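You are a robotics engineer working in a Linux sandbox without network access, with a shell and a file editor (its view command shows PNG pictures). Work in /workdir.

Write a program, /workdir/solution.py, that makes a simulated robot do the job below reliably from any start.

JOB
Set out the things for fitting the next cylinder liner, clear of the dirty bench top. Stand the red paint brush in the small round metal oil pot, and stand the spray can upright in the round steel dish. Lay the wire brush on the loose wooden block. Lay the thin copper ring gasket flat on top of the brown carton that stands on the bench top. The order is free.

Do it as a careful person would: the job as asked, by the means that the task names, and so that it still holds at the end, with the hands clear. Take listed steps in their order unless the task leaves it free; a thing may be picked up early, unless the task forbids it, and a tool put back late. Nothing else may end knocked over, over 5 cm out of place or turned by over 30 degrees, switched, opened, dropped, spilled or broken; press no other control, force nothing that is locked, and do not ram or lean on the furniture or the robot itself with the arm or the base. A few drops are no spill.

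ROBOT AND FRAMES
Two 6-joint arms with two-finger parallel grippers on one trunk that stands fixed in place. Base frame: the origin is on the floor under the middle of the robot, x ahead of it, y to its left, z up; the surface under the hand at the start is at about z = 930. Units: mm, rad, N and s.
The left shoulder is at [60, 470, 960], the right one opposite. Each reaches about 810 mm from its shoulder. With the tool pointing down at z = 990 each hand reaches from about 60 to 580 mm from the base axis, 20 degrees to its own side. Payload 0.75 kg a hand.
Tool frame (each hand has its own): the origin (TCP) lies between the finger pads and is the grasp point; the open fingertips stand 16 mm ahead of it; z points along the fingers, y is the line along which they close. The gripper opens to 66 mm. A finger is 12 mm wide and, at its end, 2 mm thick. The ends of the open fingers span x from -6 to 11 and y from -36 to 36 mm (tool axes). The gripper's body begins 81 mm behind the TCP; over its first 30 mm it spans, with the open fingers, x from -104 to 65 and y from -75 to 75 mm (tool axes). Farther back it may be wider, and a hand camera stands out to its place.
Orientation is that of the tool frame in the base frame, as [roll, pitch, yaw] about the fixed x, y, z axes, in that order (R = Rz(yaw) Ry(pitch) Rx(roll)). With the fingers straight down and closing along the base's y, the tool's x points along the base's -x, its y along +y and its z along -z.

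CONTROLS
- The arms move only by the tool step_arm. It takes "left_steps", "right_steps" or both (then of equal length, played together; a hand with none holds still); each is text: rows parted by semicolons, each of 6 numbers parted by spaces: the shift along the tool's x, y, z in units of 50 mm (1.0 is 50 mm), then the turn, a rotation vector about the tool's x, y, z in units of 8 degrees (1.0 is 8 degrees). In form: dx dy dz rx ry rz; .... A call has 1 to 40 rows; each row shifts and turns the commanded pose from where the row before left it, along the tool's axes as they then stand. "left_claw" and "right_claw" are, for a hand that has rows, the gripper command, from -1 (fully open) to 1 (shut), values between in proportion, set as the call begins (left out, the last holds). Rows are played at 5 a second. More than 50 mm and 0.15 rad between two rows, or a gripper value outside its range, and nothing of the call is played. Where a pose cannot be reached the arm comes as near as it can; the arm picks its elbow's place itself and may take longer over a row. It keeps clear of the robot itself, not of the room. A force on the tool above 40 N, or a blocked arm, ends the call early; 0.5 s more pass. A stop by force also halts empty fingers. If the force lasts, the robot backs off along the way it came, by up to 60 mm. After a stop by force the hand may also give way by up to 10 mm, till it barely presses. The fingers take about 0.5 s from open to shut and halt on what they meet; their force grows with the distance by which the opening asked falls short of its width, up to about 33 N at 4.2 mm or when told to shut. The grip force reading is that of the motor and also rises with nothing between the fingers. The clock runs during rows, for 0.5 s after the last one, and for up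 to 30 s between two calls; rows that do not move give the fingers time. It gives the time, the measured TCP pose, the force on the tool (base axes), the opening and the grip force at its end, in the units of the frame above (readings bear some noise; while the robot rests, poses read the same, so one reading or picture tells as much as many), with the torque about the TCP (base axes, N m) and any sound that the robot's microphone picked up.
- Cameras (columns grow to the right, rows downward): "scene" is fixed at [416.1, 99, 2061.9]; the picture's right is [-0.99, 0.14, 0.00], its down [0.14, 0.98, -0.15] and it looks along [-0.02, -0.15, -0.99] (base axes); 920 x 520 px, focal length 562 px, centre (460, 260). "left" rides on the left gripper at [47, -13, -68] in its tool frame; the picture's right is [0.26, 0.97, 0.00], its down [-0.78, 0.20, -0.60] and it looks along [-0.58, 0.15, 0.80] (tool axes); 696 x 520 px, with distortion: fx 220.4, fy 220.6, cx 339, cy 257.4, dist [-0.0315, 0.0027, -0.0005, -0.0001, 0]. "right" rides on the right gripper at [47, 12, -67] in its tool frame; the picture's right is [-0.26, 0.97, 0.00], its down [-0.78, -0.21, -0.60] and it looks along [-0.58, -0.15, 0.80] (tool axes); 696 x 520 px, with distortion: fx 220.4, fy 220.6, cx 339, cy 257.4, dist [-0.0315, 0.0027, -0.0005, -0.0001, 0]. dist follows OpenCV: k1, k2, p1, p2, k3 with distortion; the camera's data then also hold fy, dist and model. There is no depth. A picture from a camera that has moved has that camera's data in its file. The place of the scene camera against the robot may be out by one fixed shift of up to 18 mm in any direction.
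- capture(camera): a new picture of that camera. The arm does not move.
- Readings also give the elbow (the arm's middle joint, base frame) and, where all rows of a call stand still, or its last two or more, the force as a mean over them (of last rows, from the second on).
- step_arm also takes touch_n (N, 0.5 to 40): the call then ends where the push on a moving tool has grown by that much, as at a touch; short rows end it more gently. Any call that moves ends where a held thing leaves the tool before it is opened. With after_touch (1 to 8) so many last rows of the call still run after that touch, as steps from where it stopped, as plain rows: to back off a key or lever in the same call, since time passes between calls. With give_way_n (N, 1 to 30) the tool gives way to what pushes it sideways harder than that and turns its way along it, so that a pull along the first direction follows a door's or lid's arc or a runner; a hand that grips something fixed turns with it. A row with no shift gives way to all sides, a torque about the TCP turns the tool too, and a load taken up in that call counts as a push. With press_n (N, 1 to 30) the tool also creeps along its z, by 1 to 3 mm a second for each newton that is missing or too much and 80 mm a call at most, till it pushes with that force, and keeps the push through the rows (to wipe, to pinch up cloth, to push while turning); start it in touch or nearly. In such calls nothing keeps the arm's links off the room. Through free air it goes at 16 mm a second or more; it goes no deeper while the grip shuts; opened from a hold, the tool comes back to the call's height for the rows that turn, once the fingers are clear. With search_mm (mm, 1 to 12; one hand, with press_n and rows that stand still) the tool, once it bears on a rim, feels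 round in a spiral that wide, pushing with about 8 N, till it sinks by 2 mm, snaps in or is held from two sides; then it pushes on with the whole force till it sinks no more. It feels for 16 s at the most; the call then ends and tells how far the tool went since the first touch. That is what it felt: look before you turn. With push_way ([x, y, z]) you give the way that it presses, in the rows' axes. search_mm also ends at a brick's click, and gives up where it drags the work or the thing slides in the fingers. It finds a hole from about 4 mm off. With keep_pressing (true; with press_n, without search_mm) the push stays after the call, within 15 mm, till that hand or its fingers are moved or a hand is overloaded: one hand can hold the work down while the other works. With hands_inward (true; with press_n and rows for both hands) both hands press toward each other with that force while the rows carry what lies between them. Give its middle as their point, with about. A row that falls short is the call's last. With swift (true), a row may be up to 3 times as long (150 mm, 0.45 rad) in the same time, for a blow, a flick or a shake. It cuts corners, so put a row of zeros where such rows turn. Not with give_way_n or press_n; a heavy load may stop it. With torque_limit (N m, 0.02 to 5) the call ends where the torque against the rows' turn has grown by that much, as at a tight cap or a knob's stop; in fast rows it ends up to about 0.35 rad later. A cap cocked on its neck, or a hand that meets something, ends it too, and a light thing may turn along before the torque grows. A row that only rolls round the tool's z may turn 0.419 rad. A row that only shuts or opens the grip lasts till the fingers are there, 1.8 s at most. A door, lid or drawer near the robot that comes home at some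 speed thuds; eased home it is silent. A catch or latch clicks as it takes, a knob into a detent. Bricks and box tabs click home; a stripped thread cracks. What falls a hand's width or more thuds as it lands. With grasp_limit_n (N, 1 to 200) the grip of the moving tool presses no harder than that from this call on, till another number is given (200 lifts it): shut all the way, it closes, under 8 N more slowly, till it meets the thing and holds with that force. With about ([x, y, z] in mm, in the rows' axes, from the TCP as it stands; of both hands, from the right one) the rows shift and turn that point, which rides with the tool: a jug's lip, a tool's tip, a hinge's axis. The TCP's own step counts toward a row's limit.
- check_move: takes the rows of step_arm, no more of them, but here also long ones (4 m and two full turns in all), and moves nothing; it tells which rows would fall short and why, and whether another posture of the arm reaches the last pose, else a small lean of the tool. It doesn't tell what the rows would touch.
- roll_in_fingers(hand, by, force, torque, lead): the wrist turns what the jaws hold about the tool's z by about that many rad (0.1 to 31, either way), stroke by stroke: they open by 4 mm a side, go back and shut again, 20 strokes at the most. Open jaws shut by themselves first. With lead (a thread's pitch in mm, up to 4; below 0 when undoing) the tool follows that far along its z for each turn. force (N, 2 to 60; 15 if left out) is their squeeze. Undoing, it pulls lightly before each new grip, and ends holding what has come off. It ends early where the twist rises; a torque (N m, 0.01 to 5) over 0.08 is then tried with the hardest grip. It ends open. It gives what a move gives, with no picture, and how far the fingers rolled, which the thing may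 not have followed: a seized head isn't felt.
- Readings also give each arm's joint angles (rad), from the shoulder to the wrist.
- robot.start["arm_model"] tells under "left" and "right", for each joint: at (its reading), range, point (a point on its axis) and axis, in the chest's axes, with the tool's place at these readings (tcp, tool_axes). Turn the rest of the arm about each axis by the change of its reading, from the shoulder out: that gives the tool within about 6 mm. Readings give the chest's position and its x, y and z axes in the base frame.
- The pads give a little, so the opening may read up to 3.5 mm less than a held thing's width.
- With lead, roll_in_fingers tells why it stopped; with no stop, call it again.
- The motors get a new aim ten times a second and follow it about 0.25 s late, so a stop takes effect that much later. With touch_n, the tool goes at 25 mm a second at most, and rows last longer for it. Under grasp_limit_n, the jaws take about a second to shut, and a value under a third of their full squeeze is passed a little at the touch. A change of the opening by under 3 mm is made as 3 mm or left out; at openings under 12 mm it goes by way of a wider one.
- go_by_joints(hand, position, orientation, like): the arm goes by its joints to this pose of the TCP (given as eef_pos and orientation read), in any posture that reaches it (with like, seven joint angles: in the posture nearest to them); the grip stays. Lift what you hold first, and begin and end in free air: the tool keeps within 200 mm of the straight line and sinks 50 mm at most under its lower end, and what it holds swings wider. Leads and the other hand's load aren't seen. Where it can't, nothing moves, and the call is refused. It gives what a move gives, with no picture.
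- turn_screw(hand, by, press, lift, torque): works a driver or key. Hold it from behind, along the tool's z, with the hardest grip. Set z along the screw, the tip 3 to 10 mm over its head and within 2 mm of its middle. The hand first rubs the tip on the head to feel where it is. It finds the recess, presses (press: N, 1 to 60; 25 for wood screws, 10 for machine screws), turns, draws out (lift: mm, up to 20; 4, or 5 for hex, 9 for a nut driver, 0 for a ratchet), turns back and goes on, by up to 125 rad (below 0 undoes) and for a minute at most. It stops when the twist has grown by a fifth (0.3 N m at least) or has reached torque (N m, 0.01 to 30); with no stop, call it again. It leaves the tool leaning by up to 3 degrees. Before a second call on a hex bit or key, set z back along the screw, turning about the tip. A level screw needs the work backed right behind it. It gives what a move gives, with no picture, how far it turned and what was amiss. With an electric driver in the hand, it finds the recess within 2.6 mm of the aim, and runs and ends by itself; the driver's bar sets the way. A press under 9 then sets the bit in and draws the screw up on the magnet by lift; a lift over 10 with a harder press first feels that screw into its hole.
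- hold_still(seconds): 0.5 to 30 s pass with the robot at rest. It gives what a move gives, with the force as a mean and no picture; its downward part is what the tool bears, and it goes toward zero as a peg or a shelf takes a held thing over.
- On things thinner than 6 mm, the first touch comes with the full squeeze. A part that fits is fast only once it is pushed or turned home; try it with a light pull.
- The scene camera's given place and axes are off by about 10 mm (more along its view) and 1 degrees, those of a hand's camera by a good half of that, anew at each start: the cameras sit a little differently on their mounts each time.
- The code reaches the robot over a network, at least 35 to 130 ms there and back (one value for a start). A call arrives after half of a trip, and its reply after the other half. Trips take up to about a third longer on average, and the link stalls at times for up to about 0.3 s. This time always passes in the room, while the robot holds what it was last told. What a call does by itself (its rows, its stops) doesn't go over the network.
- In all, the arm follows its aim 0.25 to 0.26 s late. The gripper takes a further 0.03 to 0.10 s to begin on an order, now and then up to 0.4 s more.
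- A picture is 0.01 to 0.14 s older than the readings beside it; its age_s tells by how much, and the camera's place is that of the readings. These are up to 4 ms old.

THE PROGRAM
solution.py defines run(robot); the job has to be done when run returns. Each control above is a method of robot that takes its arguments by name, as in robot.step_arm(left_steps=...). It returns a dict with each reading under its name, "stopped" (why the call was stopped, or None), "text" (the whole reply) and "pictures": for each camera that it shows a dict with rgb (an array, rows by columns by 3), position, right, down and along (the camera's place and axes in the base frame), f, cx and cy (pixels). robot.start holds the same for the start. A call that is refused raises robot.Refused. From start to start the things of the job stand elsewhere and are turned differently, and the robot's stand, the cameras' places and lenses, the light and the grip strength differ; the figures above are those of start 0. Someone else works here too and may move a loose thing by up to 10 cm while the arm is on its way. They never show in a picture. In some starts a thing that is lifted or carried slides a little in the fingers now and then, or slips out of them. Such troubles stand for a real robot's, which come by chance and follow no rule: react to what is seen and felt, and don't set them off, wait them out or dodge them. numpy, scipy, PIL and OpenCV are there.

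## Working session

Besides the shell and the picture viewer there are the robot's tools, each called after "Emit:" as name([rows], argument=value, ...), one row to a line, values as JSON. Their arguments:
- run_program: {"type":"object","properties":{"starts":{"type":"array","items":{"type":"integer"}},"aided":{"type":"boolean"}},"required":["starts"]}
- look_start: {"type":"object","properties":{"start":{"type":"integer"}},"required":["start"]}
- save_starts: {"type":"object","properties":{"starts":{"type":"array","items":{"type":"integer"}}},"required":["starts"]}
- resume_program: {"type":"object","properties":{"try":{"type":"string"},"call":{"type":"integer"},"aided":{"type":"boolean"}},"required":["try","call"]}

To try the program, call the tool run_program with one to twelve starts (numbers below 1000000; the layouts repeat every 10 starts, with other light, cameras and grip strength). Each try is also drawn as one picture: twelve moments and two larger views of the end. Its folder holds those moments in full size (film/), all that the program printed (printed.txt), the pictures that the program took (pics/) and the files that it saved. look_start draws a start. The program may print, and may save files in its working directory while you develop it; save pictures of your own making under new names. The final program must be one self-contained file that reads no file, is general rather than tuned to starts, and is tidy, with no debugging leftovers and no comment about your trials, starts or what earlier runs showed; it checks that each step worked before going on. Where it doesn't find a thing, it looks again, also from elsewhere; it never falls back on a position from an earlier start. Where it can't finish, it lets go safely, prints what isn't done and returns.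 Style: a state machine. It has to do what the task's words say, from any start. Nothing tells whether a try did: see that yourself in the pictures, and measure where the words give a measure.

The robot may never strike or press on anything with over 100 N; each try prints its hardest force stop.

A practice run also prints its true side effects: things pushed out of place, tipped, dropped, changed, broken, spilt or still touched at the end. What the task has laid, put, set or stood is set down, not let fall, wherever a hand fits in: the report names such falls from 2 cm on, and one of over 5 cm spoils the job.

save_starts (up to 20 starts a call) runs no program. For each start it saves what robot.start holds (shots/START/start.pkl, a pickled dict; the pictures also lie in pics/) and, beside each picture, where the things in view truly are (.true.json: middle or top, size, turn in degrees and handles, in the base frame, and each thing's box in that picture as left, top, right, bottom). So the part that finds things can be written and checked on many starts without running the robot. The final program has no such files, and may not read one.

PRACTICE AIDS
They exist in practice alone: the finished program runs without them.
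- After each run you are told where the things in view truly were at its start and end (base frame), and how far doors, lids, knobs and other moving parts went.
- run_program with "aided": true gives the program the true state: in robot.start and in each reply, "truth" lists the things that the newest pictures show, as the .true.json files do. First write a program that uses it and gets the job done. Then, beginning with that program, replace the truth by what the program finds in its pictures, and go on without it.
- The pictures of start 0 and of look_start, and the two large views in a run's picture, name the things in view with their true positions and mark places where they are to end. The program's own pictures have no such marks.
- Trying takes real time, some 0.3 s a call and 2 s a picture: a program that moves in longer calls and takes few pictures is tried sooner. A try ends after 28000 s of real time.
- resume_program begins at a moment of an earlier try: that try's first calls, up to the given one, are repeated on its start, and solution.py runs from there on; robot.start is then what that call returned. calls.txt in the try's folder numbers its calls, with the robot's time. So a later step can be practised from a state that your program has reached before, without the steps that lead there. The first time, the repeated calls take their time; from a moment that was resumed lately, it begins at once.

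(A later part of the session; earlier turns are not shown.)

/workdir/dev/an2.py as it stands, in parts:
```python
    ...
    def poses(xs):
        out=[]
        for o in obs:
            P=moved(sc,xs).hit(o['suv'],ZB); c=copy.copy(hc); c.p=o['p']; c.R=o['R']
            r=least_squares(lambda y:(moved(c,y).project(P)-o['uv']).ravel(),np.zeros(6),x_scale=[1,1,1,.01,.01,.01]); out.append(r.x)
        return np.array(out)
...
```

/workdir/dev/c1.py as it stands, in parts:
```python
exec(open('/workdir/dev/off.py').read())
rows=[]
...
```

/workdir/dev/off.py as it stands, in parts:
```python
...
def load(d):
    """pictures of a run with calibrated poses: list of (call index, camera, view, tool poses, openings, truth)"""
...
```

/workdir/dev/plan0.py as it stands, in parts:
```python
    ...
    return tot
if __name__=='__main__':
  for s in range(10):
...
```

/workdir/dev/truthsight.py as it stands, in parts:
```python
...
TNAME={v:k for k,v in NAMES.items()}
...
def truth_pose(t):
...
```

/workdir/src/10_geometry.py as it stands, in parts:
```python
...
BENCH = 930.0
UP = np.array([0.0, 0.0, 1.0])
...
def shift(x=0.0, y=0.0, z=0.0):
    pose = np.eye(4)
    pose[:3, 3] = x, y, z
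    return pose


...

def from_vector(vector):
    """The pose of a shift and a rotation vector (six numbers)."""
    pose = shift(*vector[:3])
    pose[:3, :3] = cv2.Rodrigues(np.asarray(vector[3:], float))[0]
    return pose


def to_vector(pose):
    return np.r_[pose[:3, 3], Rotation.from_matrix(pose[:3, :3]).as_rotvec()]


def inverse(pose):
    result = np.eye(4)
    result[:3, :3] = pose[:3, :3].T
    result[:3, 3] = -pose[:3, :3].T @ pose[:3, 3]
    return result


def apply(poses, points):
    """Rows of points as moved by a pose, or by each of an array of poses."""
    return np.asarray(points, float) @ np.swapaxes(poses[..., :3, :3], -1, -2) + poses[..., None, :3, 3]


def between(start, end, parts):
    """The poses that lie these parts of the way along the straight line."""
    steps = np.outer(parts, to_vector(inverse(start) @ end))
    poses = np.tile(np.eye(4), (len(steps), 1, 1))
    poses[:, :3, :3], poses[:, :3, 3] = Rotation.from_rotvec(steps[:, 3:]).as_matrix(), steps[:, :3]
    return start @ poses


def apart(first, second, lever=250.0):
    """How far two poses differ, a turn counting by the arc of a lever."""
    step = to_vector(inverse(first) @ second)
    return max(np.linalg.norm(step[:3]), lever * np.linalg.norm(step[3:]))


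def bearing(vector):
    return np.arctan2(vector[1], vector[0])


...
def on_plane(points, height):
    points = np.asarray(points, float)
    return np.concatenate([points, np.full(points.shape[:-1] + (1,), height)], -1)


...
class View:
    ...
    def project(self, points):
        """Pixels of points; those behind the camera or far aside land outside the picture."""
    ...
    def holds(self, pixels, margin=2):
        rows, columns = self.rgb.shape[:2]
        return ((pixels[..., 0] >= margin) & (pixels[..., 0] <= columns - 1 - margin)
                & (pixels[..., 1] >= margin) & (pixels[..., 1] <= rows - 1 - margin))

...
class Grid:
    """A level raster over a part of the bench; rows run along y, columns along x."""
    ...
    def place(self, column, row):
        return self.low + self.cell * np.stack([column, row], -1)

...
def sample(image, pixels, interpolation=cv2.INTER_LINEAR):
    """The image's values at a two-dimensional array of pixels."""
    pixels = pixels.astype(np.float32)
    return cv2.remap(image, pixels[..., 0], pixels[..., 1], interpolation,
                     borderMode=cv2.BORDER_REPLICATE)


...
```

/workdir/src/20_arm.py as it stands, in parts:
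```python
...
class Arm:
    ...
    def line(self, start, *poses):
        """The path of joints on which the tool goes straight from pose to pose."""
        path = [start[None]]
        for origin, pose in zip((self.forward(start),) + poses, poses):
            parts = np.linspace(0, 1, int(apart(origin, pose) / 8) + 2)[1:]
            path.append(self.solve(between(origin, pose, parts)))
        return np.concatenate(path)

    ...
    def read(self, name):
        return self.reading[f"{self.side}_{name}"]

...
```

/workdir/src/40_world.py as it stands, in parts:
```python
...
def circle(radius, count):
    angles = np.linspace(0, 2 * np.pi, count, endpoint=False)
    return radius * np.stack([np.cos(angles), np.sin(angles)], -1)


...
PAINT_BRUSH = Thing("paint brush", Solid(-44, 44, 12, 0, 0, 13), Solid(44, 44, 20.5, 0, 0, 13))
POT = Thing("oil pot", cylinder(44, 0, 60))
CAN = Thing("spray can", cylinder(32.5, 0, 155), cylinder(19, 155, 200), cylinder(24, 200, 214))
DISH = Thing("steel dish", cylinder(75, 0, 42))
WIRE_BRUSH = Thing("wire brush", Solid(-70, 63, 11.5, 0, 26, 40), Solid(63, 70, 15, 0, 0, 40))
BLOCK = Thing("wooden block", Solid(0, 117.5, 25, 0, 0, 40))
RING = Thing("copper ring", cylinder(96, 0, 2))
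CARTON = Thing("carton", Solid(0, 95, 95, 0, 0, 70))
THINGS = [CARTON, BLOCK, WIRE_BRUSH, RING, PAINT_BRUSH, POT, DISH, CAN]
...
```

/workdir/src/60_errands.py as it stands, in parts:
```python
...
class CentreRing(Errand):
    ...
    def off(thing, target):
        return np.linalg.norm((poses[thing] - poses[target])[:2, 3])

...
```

View /workdir/dev/h.png

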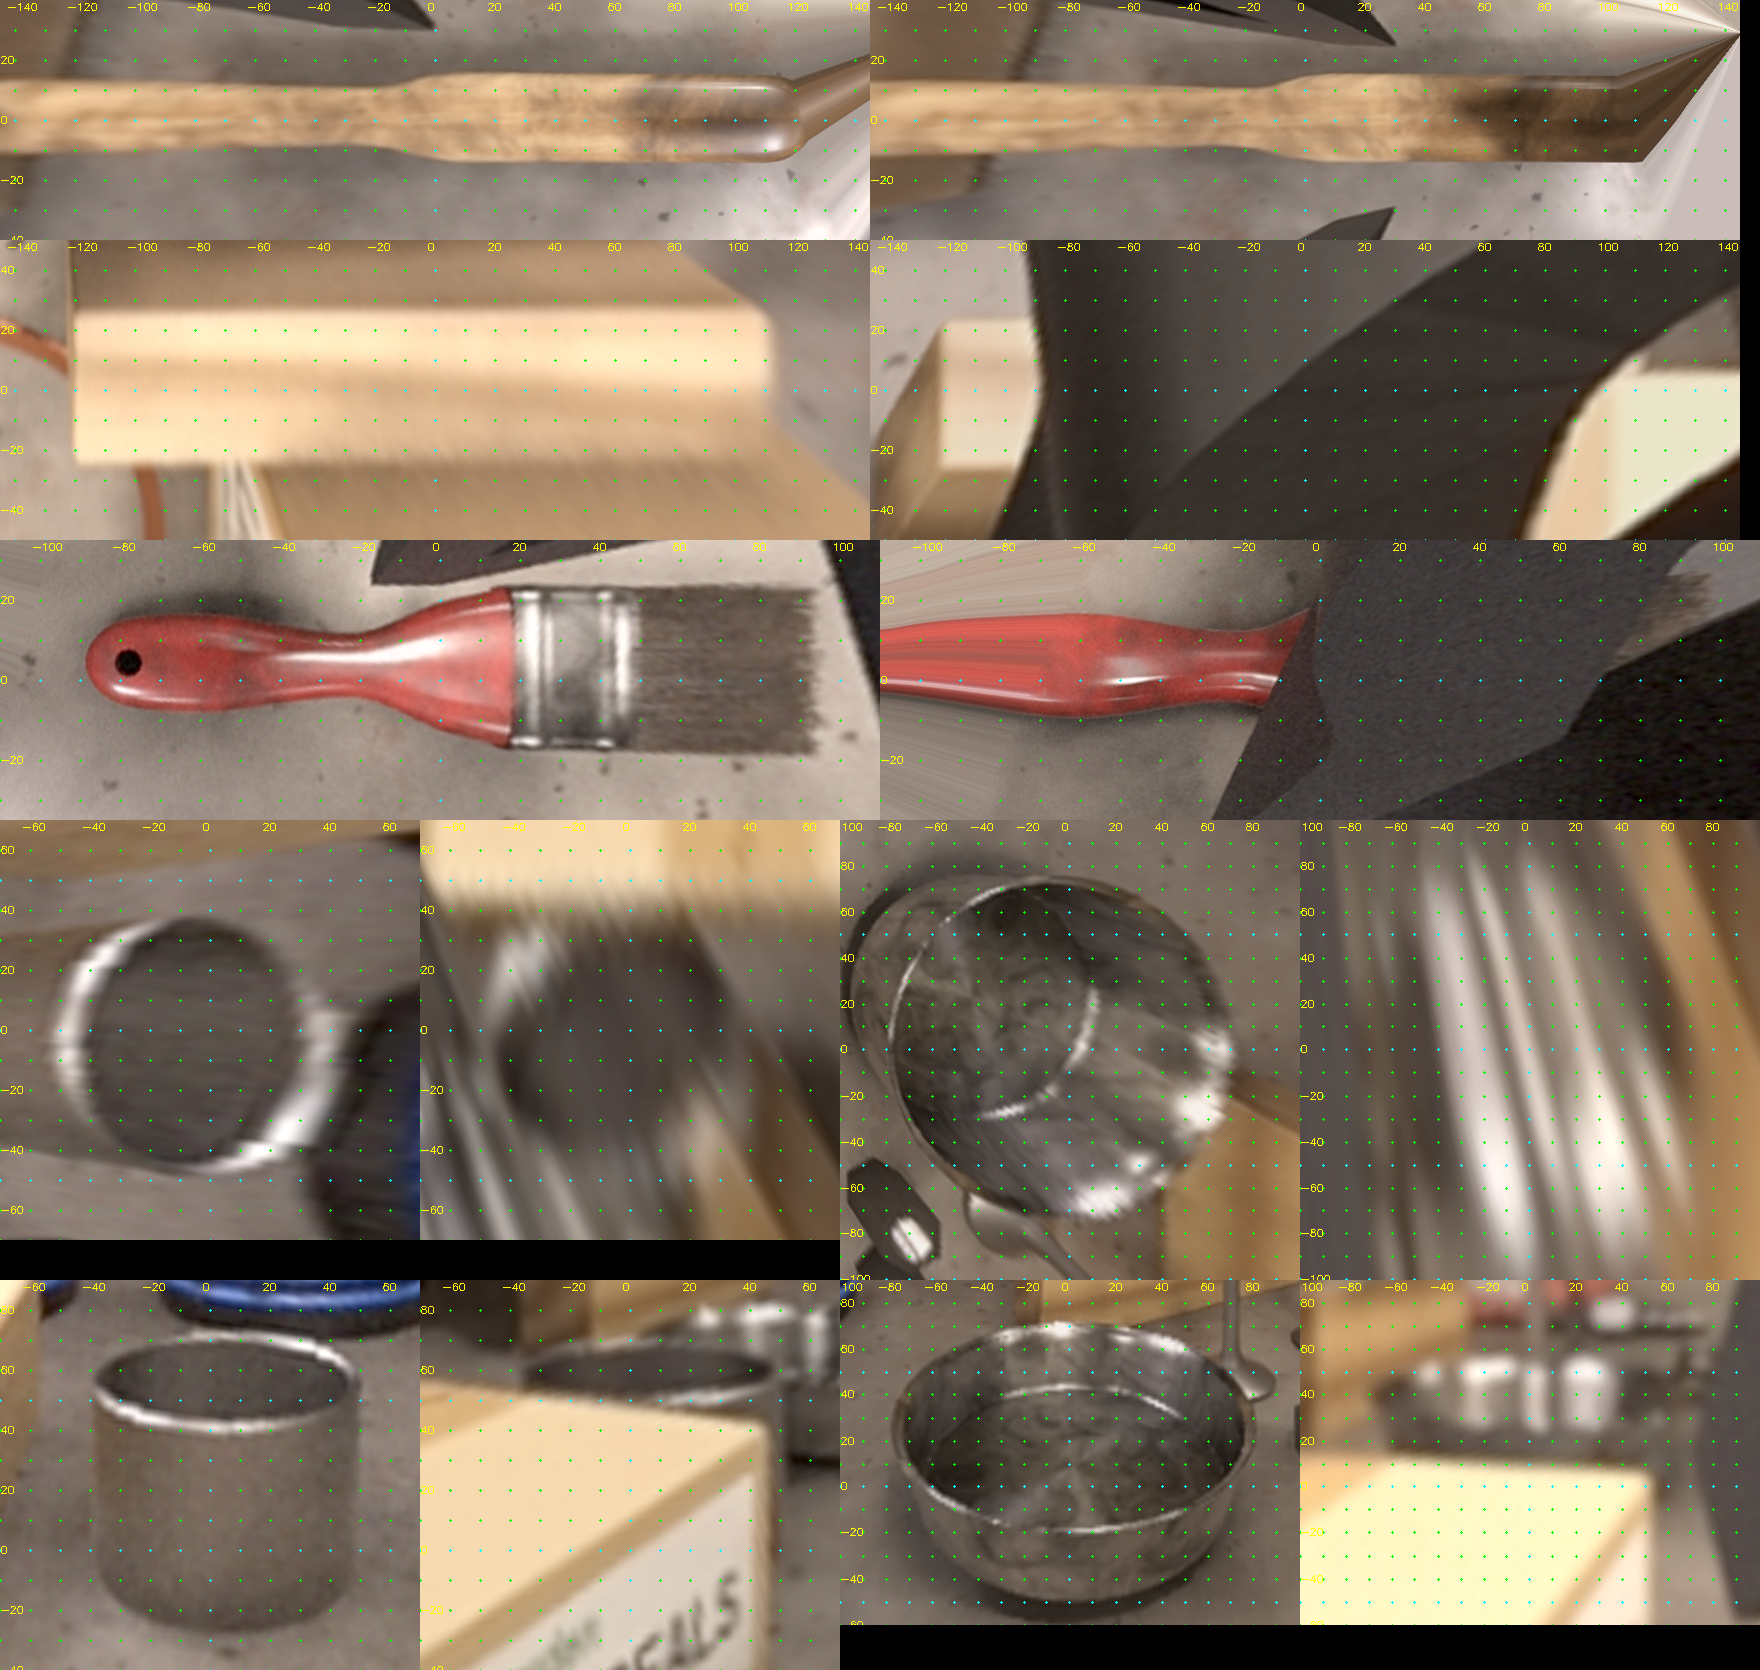

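```bash
cd /workdir && python3 - <<'E'
p='src/10_geometry.py'; s=open(p).read()
a=s.index("def from_vector("); b=s.index("def to_vector(")
s=s[:a]+'''def from_vector(vector):
    """The pose of a shift and a rotation vector (six numbers), or one for each row of such."""
    pose = np.zeros(np.shape(vector)[:-1] + (4, 4))
    pose[..., :3, :3] = Rotation.from_rotvec(vector[..., 3:]).as_matrix()
    pose[..., :3, 3], pose[..., 3, 3] = vector[..., :3], 1
    return pose


'''+s[b:]
a=s.index("    steps = np.outer(parts, to_vector"); b=s.index("def apart(")
s=s[:a]+'''    return start @ from_vector(np.outer(parts, to_vector(inverse(start) @ end)))


'''+s[b:]
s=s.replace('''def bearing(vector):''','''def unit(vectors):
    return vectors / (np.linalg.norm(vectors, axis=-1, keepdims=True) + 1e-9)


def bearing(vector):''')
open(p,'w').write(s)
E
cat > src/45_looks.py <<'E'


# --------------------------------------------------------------------------
# What the things look like: points on their edges, and spots of colour
# --------------------------------------------------------------------------

RED, WOOD, OIL, DARK, PALE, COPPER = range(6)


def edge(corners, bulge=0.0, one_sided=False, spacing=8.0):
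    """Rows of point, direction, outward, bulge and one-sidedness along a line that runs anticlockwise.

    A rounded edge shows at its bulge from the point; a one-sided one shows only from outside."""
    corners = np.asarray(corners, float)
    way = np.r_[0, np.cumsum(np.linalg.norm(np.diff(corners, axis=0), axis=1))]
    marks = np.linspace(0, way[-1], int(way[-1] / spacing) + 2)
    points = np.stack([np.interp(marks, way, column) for column in corners.T], -1)
    along = unit(np.diff(points, axis=0))
    outward = np.cross(along, UP)
    middles = (points[1:] + points[:-1]) / 2 - bulge * outward
    return np.c_[middles, along, outward, np.tile([bulge, one_sided], (len(along), 1))]


def rim(radius, height, **options):
    corners = on_plane(circle(radius, 90), height)
    return edge(np.r_[corners, corners[:1]], **options)


def flanks(radius, bottom, top, **options):
    return np.concatenate([edge([(0, 0, bottom), (0, 0, top)], side * radius, **options) for side in (1, -1)])


def contour(half_widths, height, **options):
    """The outline of a thing that is alike on both sides of its x axis."""
    right = [(x, -half, height) for x, half in half_widths]
    return edge(right + [(x, -y, z) for x, y, z in right[::-1]] + right[:1], **options)


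def spots(colour, points, weight=1.0):
    """Rows of point, colour and weight; a weight below zero means that the colour is absent."""
    return np.c_[points, np.tile([colour, weight / len(points)], (len(points), 1))]


def patch(xs, ys, height):
    return [(x, y, height) for x in xs for y in ys]


class Look:
    """The first spot is the one by which a thing is picked out of a whole picture."""

    def __init__(self, edges, colours):
        self.edges, self.spots = np.concatenate(edges), np.concatenate(colours)


LOOKS = {
    CARTON: Look([contour([(-95, 95), (95, 95)], 70, spacing=10)],
                 [spots(WOOD, patch((0, -80, 80), (0, -80, 80), 70))]),
    BLOCK: Look([contour([(-117.5, 25), (117.5, 25)], 40),
                 contour([(-117.5, 25), (117.5, 25)], 0, one_sided=True, spacing=16)],
                [spots(WOOD, patch((0, -55, 55, -105, 105), (0, -16, 16), 40))]),
    WIRE_BRUSH: Look([contour([(-133, 3), (-130, 8), (-122, 11), (-80, 10.7), (-20, 9), (0, 14), (10, 14.7),
                               (115, 14.5), (127, 10), (133, 3)], 33, bulge=6, spacing=6)],
                     [spots(WOOD, patch((0, -115, -90, -60, -30, 30, 60, 90, 120), (0,), 34)),
                      spots(WOOD, patch((-150, 150), (0,), 34) + patch((-100, -30, 50, 100), (-30, 30), 34), -0.3)]),
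    RING: Look([rim(96, 1), rim(86, 1)], [spots(COPPER, on_plane(circle(91, 24), 2), 0.5)]),
    PAINT_BRUSH: Look([contour([(-88, 2), (-83, 8), (-77, 10.5), (-64, 11.5), (-50, 10), (-36, 8), (-23, 7.2), (-14, 9.5),
                                (-2, 14.3), (7, 17.7), (14, 19), (44, 19), (88, 20)], 6.5, bulge=5, spacing=5),
                       edge([(13.5, -16, 6.5), (13.5, 16, 6.5)], spacing=5)],
                      [spots(RED, patch((-65, -50, -30, -10), (0,), 7) + patch((4,), (-8, 8), 7)),
                       spots(RED, patch((-100, 28, 65), (0,), 7), -0.4),
                       spots(DARK, patch((58, 75), (-10, 10), 7), 0.3)]),
    POT: Look([rim(44, 60, spacing=6), rim(41.5, 60, spacing=6), rim(43.5, 0, one_sided=True), flanks(43.5, 0, 60)],
              [spots(OIL, on_plane(np.r_[[(0, 0)], circle(20, 6)], 15), 0.5)]),
    DISH: Look([rim(75, 42), rim(72, 42), rim(66, 0, one_sided=True, spacing=16)],
               [spots(DARK, on_plane(circle(65, 12), 40), 0.4), spots(DARK, on_plane(circle(105, 12), 0), -0.3)]),
    CAN: Look([flanks(32.5, 0, 140), flanks(18.5, 169, 197, spacing=3), rim(18.5, 169, one_sided=True, spacing=4),
               rim(18, 198, spacing=4), rim(32.5, 0, one_sided=True), rim(32.5, 137, one_sided=True)],
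              [spots(RED, [(0, 0, 182)] + on_plane(circle(14, 6), 180).tolist()), spots(PALE, [(0, 0, 211)], 0.3),
               spots(RED, on_plane(circle(45, 6), 190), -0.5)]),
}


def ramp(values, low, high):
    return np.clip((values - low) / (high - low), 0, 1)


class Picture:
    """A view, made ready for trying poses of things against it."""

    def __init__(self, view, tint):
        self.view = view
        red, green, blue = cv2.split(np.log(cv2.GaussianBlur(view.rgb.astype(np.float32), (0, 0), 0.6) + 12) - tint)
        light, reddish, yellowish = (red + green + blue) / 3, red - green, green - blue
        warm = reddish + yellowish
        self.colours = np.dstack([
            ramp(reddish - 0.6 * yellowish, 0.15, 0.4),
            ramp(warm, 0.08, 0.2) * ramp(reddish - 1.5 * yellowish, 0.2, 0.05) * ramp(reddish, -0.12, -0.03),
            ramp(yellowish - reddish, 0.2, 0.45),
            ramp(light, -0.2, -0.55),
            ramp(light, 0.15, 0.45) * ramp(warm, 0.15, 0.05),
            ramp(reddish, 0.05, 0.2)])
        channels = np.dstack([light, 1.2 * reddish, 1.2 * yellowish])
        across, down = cv2.Scharr(channels, -1, 1, 0) / 32, cv2.Scharr(channels, -1, 0, 1) / 32
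        strongest = cv2.dilate((across ** 2 + down ** 2).sum(-1), np.ones((3, 3), np.uint8)) + 0.03 ** 2
        self.slants = np.dstack([(down ** 2 - across ** 2).sum(-1), -2 * (across * down).sum(-1)]) / strongest[..., None]
        self.blurred = {0: self.slants}
        self.robot = np.zeros(light.shape, np.float32)
        self.cover = self.robot

    def hide(self, cover, points, height):
        """Note in a cover that the hull of these points hides whatever is lower than a height."""
        ahead = (points - self.view.position) @ self.view.pose[:3, 2] > 10
        if ahead.sum() > 2:
            cv2.fillConvexPoly(cover, cv2.convexHull(self.view.project(points[ahead]).round().astype(np.int32)), height)

    def edges(self, scale, place):
        """The directions of edges as doubled angles, blurred by about this many mm at a place."""
        pixels = scale * self.view.focal[0] / np.linalg.norm(place - self.view.position)
        level = int(np.clip(np.round(2 * np.log2(pixels)), 0, 8))
        if level not in self.blurred:
            width = 2 ** (level / 2)
            self.blurred[level] = cv2.GaussianBlur(self.slants, (0, 0), np.sqrt(width ** 2 - 1)) * width ** 0.9
        return self.blurred[level]

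    def shows(self, points, pixels):
        return self.view.holds(pixels) & (points[..., 2] > sample(self.cover, pixels, cv2.INTER_NEAREST))

    def colour_score(self, look, poses):
        points = apply(poses, look.spots[:, :3])
        pixels = self.view.project(points)
        rows, columns = (np.clip(np.round(pixels[..., 1 - axis]).astype(int), 0, self.robot.shape[axis] - 1) for axis in (0, 1))
        seen = self.view.holds(pixels) & (points[..., 2] > self.cover[rows, columns])
        return ((2 * self.colours[rows, columns, look.spots[:, 3].astype(int)] - 1) * seen) @ look.spots[:, 4]

    def edge_score(self, look, poses, scale):
        """For each pose, the share of the thing's edges that is found, and the share that is in sight."""
        probes = look.edges[::max(1, round(scale / 2.5))]
        points, along, outward, bulge, one_sided = np.split(probes, [3, 6, 9, 10], 1)
        eyes = np.einsum("ni,nij->nj", self.view.position - poses[:, :3, 3], poses[:, :3, :3])
        rays = unit(eyes[:, None] - points)
        aside = np.cross(along, rays)
        length = np.linalg.norm(aside, axis=-1, keepdims=True) + 1e-6
        points = points + bulge * aside / length * np.sign((aside * outward).sum(-1, keepdims=True) + 1e-9)
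        places = apply(poses, points)
        pixels = self.view.project(places)
        dx, dy = np.moveaxis(unit(self.view.project(apply(poses, points + along)) - pixels), -1, 0)
        slants = sample(self.edges(scale, poses[:, :3, 3].mean(0)), pixels)
        found = np.clip(slants[..., 0] * (dx * dx - dy * dy) + slants[..., 1] * 2 * dx * dy, -0.5, 1)
        facing = np.maximum(1 - one_sided[:, 0], ramp((rays * outward).sum(-1), 0, 0.15))
        weights = self.shows(places, pixels) * facing * length[..., 0]
        return (found * weights).mean(1), weights.mean(1)
E
cat > dev/p1.py <<'E'
exec(open('/workdir/dev/off.py').read())
def bench_tint(v):
    g=Grid((340,-600),(700,600),6); px=g.pixels(v,BENCH); ok=v.holds(px)
    return np.median(np.log(sample(v.rgb,px)[ok].astype(np.float32)+12),0)
rng=np.random.default_rng(0)
def refine(pics,th,pose,frame,spread,scales=(6,4,3,2,1.4,1,1,1),cw=0.3):
    look=LOOKS[th]; spread=np.array(spread,float); mean=np.zeros(6); cov=np.eye(6); rel=inverse(frame)@pose
    for sc in scales:
        X=rng.multivariate_normal(mean,cov,120); X[0]=mean; P=frame@from_vector(X*spread)@rel
        S=sum(p.edge_score(look,P,sc)[0]+cw*p.colour_score(look,P) for p in pics)-0.002*(X**2).sum(1)
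        E=X[np.argsort(-S)[:14]]; w=np.linspace(1,0.2,14); new=np.average(E,0,w); d=E-mean*0.4-new*0.6
        cov=0.8*(d.T*w)@d/w.sum()+0.1*cov; mean=new
    P=frame@from_vector(mean*spread)@rel; f,s=np.sum([p.edge_score(look,P[None],1) for p in pics],0)[:,0]
    return P,f/(s+1e-6),s,sum(p.colour_score(look,P[None])[0] for p in pics)
def draw(im,v,th,P,col=(0,255,0)):
    pr=LOOKS[th].edges; eye=(inverse(P)@np.r_[v.position,1])[:3]; rays=unit(eye-pr[:,:3]); a=unit(np.cross(pr[:,3:6],rays))
    pts=pr[:,:3]+pr[:,9:10]*a*np.sign((a*pr[:,6:9]).sum(-1,keepdims=True)+1e-9); ok=(pr[:,10]==0)|((rays*pr[:,6:9]).sum(-1)>0)
    k=im.shape[0]/v.rgb.shape[0]
    for x,y in (v.project(apply(P,pts[ok]))+0.5)*k-0.5: cv2.circle(im,(int(round(x)),int(round(y))),1 if k>1.5 else 0,col,-1)
if __name__=='__main__':
  for run in sys.argv[1:]:
    O,arms=load(run); o=[o for o in O if o['cam']=='scene'][2]; pic=Picture(o['view'],bench_tint(o['view'])); im=cv2.resize(o['view'].rgb,None,fx=2,fy=2,interpolation=cv2.INTER_CUBIC); t=time.time(); line=[]
    for th in THINGS:
        T=truth_pose(o['truth'][TNAME[th]]); P,c,s,col=refine([pic],th,T,shift(*T[:3,3]),[6,6,0,0,0,0 if th in(POT,CAN,DISH,RING) else 0.05])
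        d=(P-T)[:2,3]; line.append('%s %+.1f %+.1f c%.2f k%.1f'%(th.name[-5:],*d,c,col)); draw(im,o['view'],th,P)
    print(run,'%.1fs'%(time.time()-t),' | '.join(line))
  cv2.imwrite('/workdir/dev/h.png',im[:,:,::-1])
E
python3 dev/p1.py 006_start0 007_start3 007_start4 010_start1 010_start2 010_start5 010_start7
```

```text
006_start0 0.2s arton +1.4 +3.2 c0.74 k-0.1 | block +0.8 +2.8 c0.67 k-0.3 | brush +2.9 +2.9 c0.60 k0.9 |  ring +1.3 +3.3 c0.61 k-0.0 | brush +0.3 +1.0 c0.46 k1.4 | l pot +2.0 +3.2 c0.47 k0.4 |  dish +2.1 +1.4 c0.30 k0.4 | y can +0.6 +2.8 c0.39 k1.2
007_start3 0.2s arton +2.6 -0.5 c0.79 k1.0 | block +1.2 -0.9 c0.76 k0.7 | brush +2.8 -1.7 c0.62 k1.3 |  ring +1.8 -2.0 c0.72 k0.3 | brush +1.9 -5.2 c0.43 k1.7 | l pot +3.4 -2.1 c0.49 k0.5 |  dish +4.6 -0.2 c0.40 k0.6 | y can +3.8 -2.9 c0.44 k1.1
007_start4 0.2s arton -5.4 +3.0 c0.68 k1.0 | block -6.0 +2.0 c0.39 k0.9 | brush -6.1 +4.6 c0.60 k1.3 |  ring -5.3 +2.7 c0.82 k0.5 | brush -4.0 +4.3 c0.43 k1.6 | l pot -4.6 +2.5 c0.46 k0.5 |  dish -3.7 +3.0 c0.35 k0.7 | y can +1.0 +8.7 c0.25 k1.3
010_start1 0.2s arton -5.3 -5.5 c0.63 k1.0 | block -2.2 -6.3 c0.53 k0.2 | brush -0.3 -7.7 c0.61 k1.3 |  ring -2.9 -3.6 c0.79 k0.5 | brush -2.9 -4.2 c0.56 k1.7 | l pot -5.6 -4.4 c0.46 k0.4 |  dish -7.6 -5.0 c0.30 k0.5 | y can -6.4 +2.5 c0.35 k0.9
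010_start2 0.2s arton +4.1 -9.2 c0.79 k0.3 | block +7.0 -10.0 c0.68 k-0.0 | brush +8.2 -7.6 c0.64 k1.3 |  ring +4.7 -5.5 c0.79 k0.3 | brush -0.0 -7.7 c0.62 k1.7 | l pot +3.3 -9.1 c0.42 k0.3 |  dish -1.2 -8.4 c0.38 k0.6 | y can +0.0 +3.3 c0.24 k1.2
010_start5 0.2s arton +0.8 -5.5 c0.68 k0.4 | block +1.6 -6.2 c0.66 k0.1 | brush +1.3 -2.4 c0.56 k1.3 |  ring +1.8 -3.5 c0.81 k0.5 | brush -0.8 -0.9 c0.53 k1.5 | l pot -0.6 -6.2 c0.44 k0.4 |  dish -2.7 -5.5 c0.34 k0.6 | y can +1.9 -2.6 c0.36 k0.4
010_start7 0.2s arton -3.4 +0.7 c0.71 k0.0 | block -4.3 -1.0 c0.53 k0.1 | brush -4.9 -1.4 c0.59 k1.2 |  ring -3.7 -0.6 c0.50 k-0.5 | brush -2.9 +0.9 c0.51 k1.7 | l pot -3.3 +0.4 c0.45 k0.2 |  dish -5.1 +2.2 c0.31 k0.4 | y can -0.1 +10.5 c0.30 k1.8
```

View /workdir/dev/h.png

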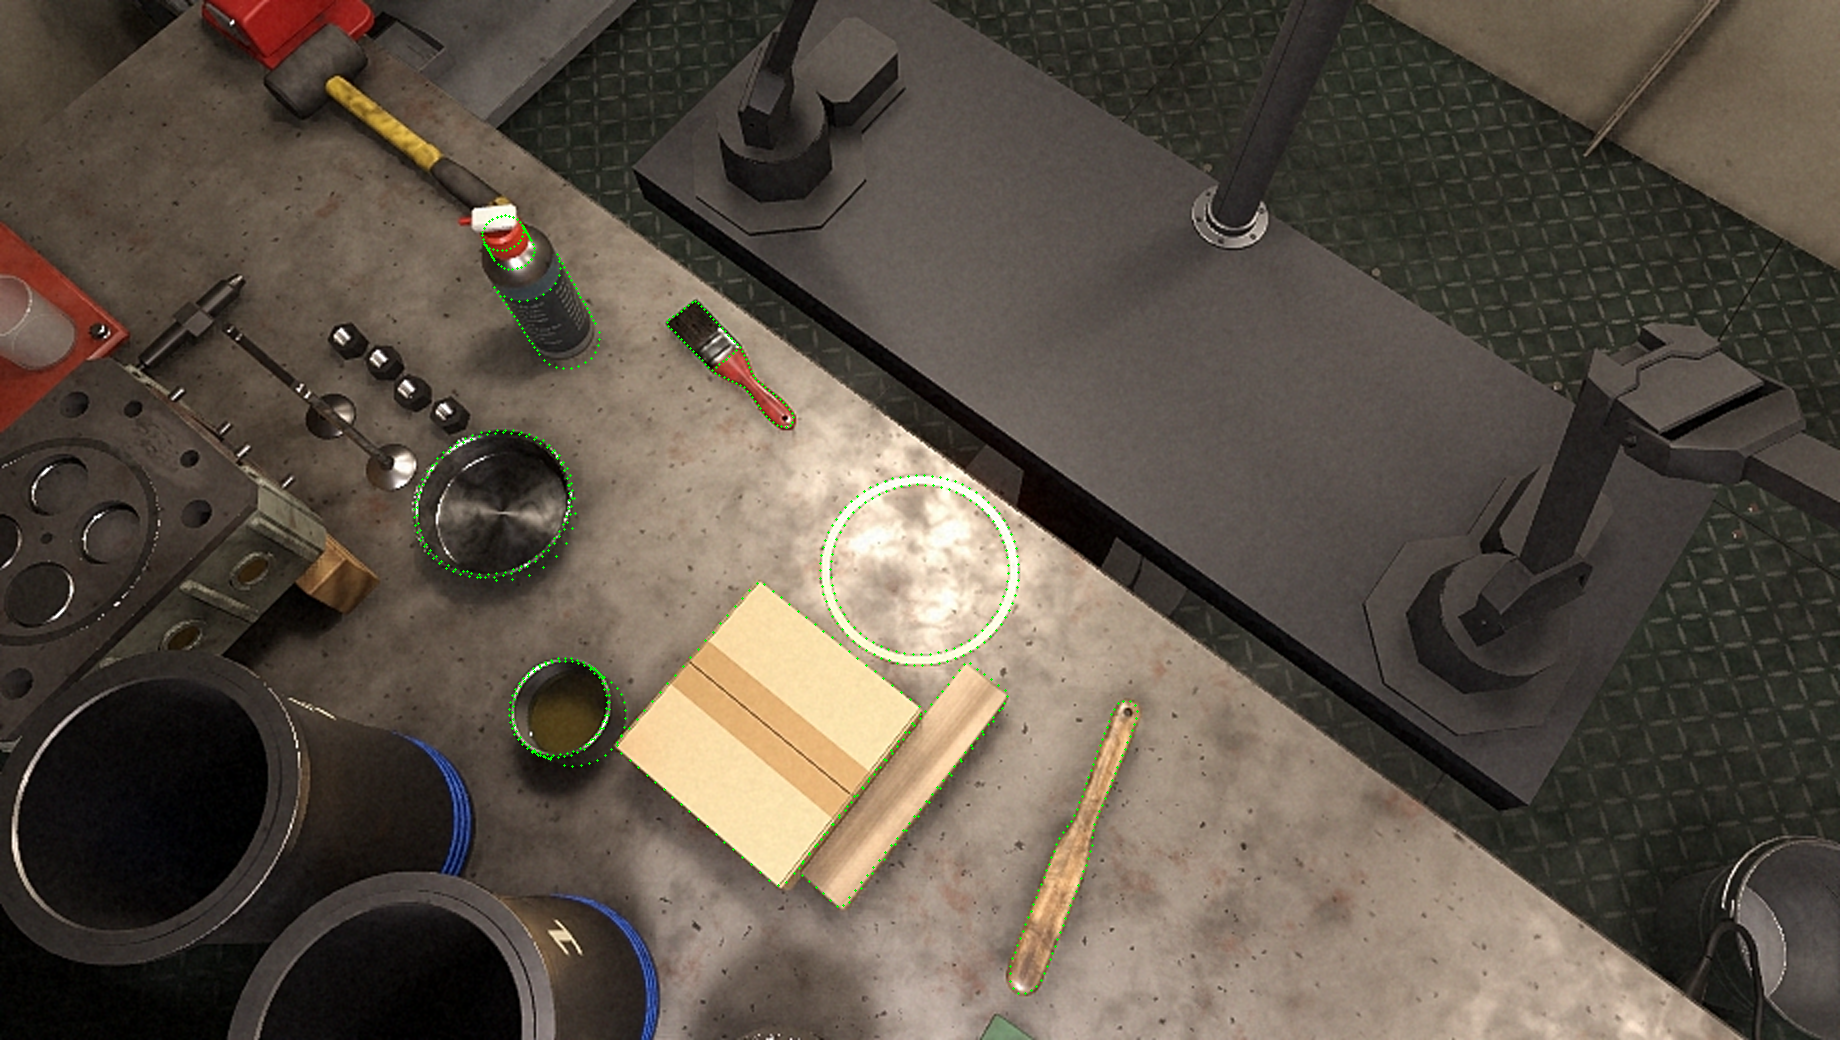

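```bash
cd /workdir; wc -l src/*.py dev/*.py; cat src/10_geometry.py
```

```text
   181 src/10_geometry.py
   210 src/20_arm.py
   159 src/30_calibration.py
   119 src/40_world.py
   151 src/45_looks.py
   237 src/60_errands.py
   180 src/80_machine.py
    22 dev/an1.py
    49 dev/an2.py
    20 dev/c1.py
    14 dev/c2.py
    25 dev/cam0.py
    29 dev/e1.py
    30 dev/e2.py
    29 dev/e3.py
    49 dev/e4.py
    48 dev/explib.py
    29 dev/fr.py
    23 dev/fr2.py
    34 dev/fr3.py
    25 dev/fr4.py
    35 dev/harness.py
     7 dev/jl.py
    20 dev/kin0.py
     6 dev/lay.py
    14 dev/list.py
    12 dev/mont.py
    34 dev/off.py
    27 dev/p1.py
     9 dev/pics.py
    26 dev/plan0.py
    64 dev/reg0.py
    43 dev/reg1.py
    10 dev/shape.py
    53 dev/trace.py
    27 dev/truthsight.py
    11 dev/x1.py
    21 dev/x2.py
    38 dev/xcommon.py
  2120 total
import collections
import copy
import enum
import functools
import itertools
from dataclasses import dataclass
from typing import NamedTuple

import cv2
import numpy as np
from scipy.optimize import least_squares
from scipy.spatial.transform import Rotation

BENCH = 930.0
UP = np.array([0.0, 0.0, 1.0])
AMPLE = 30.0


# --------------------------------------------------------------------------
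# Geometry: poses are 4 x 4 matrices, lengths mm, angles rad
# --------------------------------------------------------------------------

def shift(x=0.0, y=0.0, z=0.0):
    pose = np.eye(4)
    pose[:3, 3] = x, y, z
    return pose


def turn(axis, angle):
    """A turn about the x, y or z axis (0, 1, 2), or one for each of an array of angles."""
    a, b = (axis + 1) % 3, (axis + 2) % 3
    pose = np.zeros(np.shape(angle) + (4, 4))
    pose[..., axis, axis] = pose[..., 3, 3] = 1
    pose[..., a, a] = pose[..., b, b] = np.cos(angle)
    pose[..., b, a] = np.sin(angle)
    pose[..., a, b] = -pose[..., b, a]
    return pose


turn_x, turn_y, turn_z = (functools.partial(turn, axis) for axis in range(3))


def from_vector(vector):
    """The pose of a shift and a rotation vector (six numbers), or one for each row of such."""
    pose = np.zeros(np.shape(vector)[:-1] + (4, 4))
    pose[..., :3, :3] = Rotation.from_rotvec(vector[..., 3:]).as_matrix()
    pose[..., :3, 3], pose[..., 3, 3] = vector[..., :3], 1
    return pose


def to_vector(pose):
    return np.r_[pose[:3, 3], Rotation.from_matrix(pose[:3, :3]).as_rotvec()]


def inverse(pose):
    result = np.eye(4)
    result[:3, :3] = pose[:3, :3].T
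    result[:3, 3] = -pose[:3, :3].T @ pose[:3, 3]
    return result


def apply(poses, points):
    """Rows of points as moved by a pose, or by each of an array of poses."""
    return np.asarray(points, float) @ np.swapaxes(poses[..., :3, :3], -1, -2) + poses[..., None, :3, 3]


def between(start, end, parts):
    """The poses that lie these parts of the way along the straight line."""
    return start @ from_vector(np.outer(parts, to_vector(inverse(start) @ end)))


def apart(first, second, lever=250.0):
    """How far two poses differ, a turn counting by the arc of a lever."""
    step = to_vector(inverse(first) @ second)
    return max(np.linalg.norm(step[:3]), lever * np.linalg.norm(step[3:]))


def unit(vectors):
    return vectors / (np.linalg.norm(vectors, axis=-1, keepdims=True) + 1e-9)


def bearing(vector):
    return np.arctan2(vector[1], vector[0])


def tool_pose(position, heading, tilt=0.0, roll=0.0):
    """Fingers down, leant by tilt toward the heading, then rolled about themselves."""
    return shift(*position) @ turn_z(heading) @ turn_y(np.pi - tilt) @ turn_z(roll)


def on_plane(points, height):
    points = np.asarray(points, float)
    return np.concatenate([points, np.full(points.shape[:-1] + (1,), height)], -1)


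def wrap(angle, period=2 * np.pi):
    return (angle + period / 2) % period - period / 2


class View:
    """A picture and the camera that took it."""

    def __init__(self, picture):
        self.rgb = np.asarray(picture["rgb"], np.uint8)
        left, _, right = np.linalg.svd(np.c_[picture["right"], picture["down"], picture["along"]])
        self.pose = shift(*picture["position"])
        self.pose[:3, :3] = left @ right
        self.focal = np.array([picture["f"], picture.get("fy", picture["f"])], float)
        self.centre = np.array([picture["cx"], picture["cy"]], float)
        self.distortion = np.array(picture.get("dist", np.zeros(5)), float)

    @property
    def position(self):
        return self.pose[:3, 3]

    def at(self, pose):
        view = copy.copy(self)
        view.pose = pose
        return view

    def project(self, points):
        """Pixels of points; those behind the camera or far aside land outside the picture."""
        local = (np.asarray(points, float) - self.position) @ self.pose[:3, :3]
        depth = np.maximum(local[..., 2], 1e-3)
        x, y = local[..., 0] / depth, local[..., 1] / depth
        k1, k2, p1, p2, k3 = self.distortion
        square = np.minimum(x * x + y * y, 8.0)
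        radial = 1 + square * (k1 + square * (k2 + square * k3))
        u = x * radial + 2 * p1 * np.clip(x * y, -8, 8) + p2 * (square + 2 * np.minimum(x * x, 8))
        v = y * radial + 2 * p2 * np.clip(x * y, -8, 8) + p1 * (square + 2 * np.minimum(y * y, 8))
        return np.clip(np.stack([u, v], -1), -20, 20) * self.focal + self.centre

    def holds(self, pixels, margin=2):
        rows, columns = self.rgb.shape[:2]
        return ((pixels[..., 0] >= margin) & (pixels[..., 0] <= columns - 1 - margin)
                & (pixels[..., 1] >= margin) & (pixels[..., 1] <= rows - 1 - margin))

    def rays(self, pixels):
        flat = (np.asarray(pixels, float) - self.centre) / self.focal
        if self.distortion.any():
            flat = cv2.undistortPointsIter(flat.reshape(-1, 1, 2), np.eye(3), self.distortion,
                                           None, None, (3, 30, 1e-8)).reshape(flat.shape)
        return on_plane(flat, 1.0) @ self.pose[:3, :3].T

    def hit(self, pixels, height):
        """Where the rays of these pixels meet a level plane."""
        rays = self.rays(pixels)
        return self.position + rays * ((height - self.position[2]) / rays[..., 2:])


class Grid:
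    """A level raster over a part of the bench; rows run along y, columns along x."""

    def __init__(self, low, high, cell):
        self.low, self.cell = np.array(low, float), cell
        self.points = np.stack(np.meshgrid(np.arange(low[0], high[0], cell),
                                           np.arange(low[1], high[1], cell)), -1)

    def place(self, column, row):
        return self.low + self.cell * np.stack([column, row], -1)

    def pixels(self, view, height):
        return view.project(on_plane(self.points, height)).astype(np.float32)


def sample(image, pixels, interpolation=cv2.INTER_LINEAR):
    """The image's values at a two-dimensional array of pixels."""
    pixels = pixels.astype(np.float32)
    return cv2.remap(image, pixels[..., 0], pixels[..., 1], interpolation,
                     borderMode=cv2.BORDER_REPLICATE)


def eased(steps):
    """Parts of a way, up to 1, that start and end slowly."""
    speeds = np.r_[0.3, 0.7, np.ones(max(int(np.ceil(steps)) - 2, 0)), 0.7, 0.3]
    return np.cumsum(speeds) / speeds.sum()


def vertex(before, peak, after):
    """Where a parabola through three values peaks, from the middle one."""
    return float(np.clip((before - after) / (2 * (before - 2 * peak + after) - 1e-9), -1, 1))
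```

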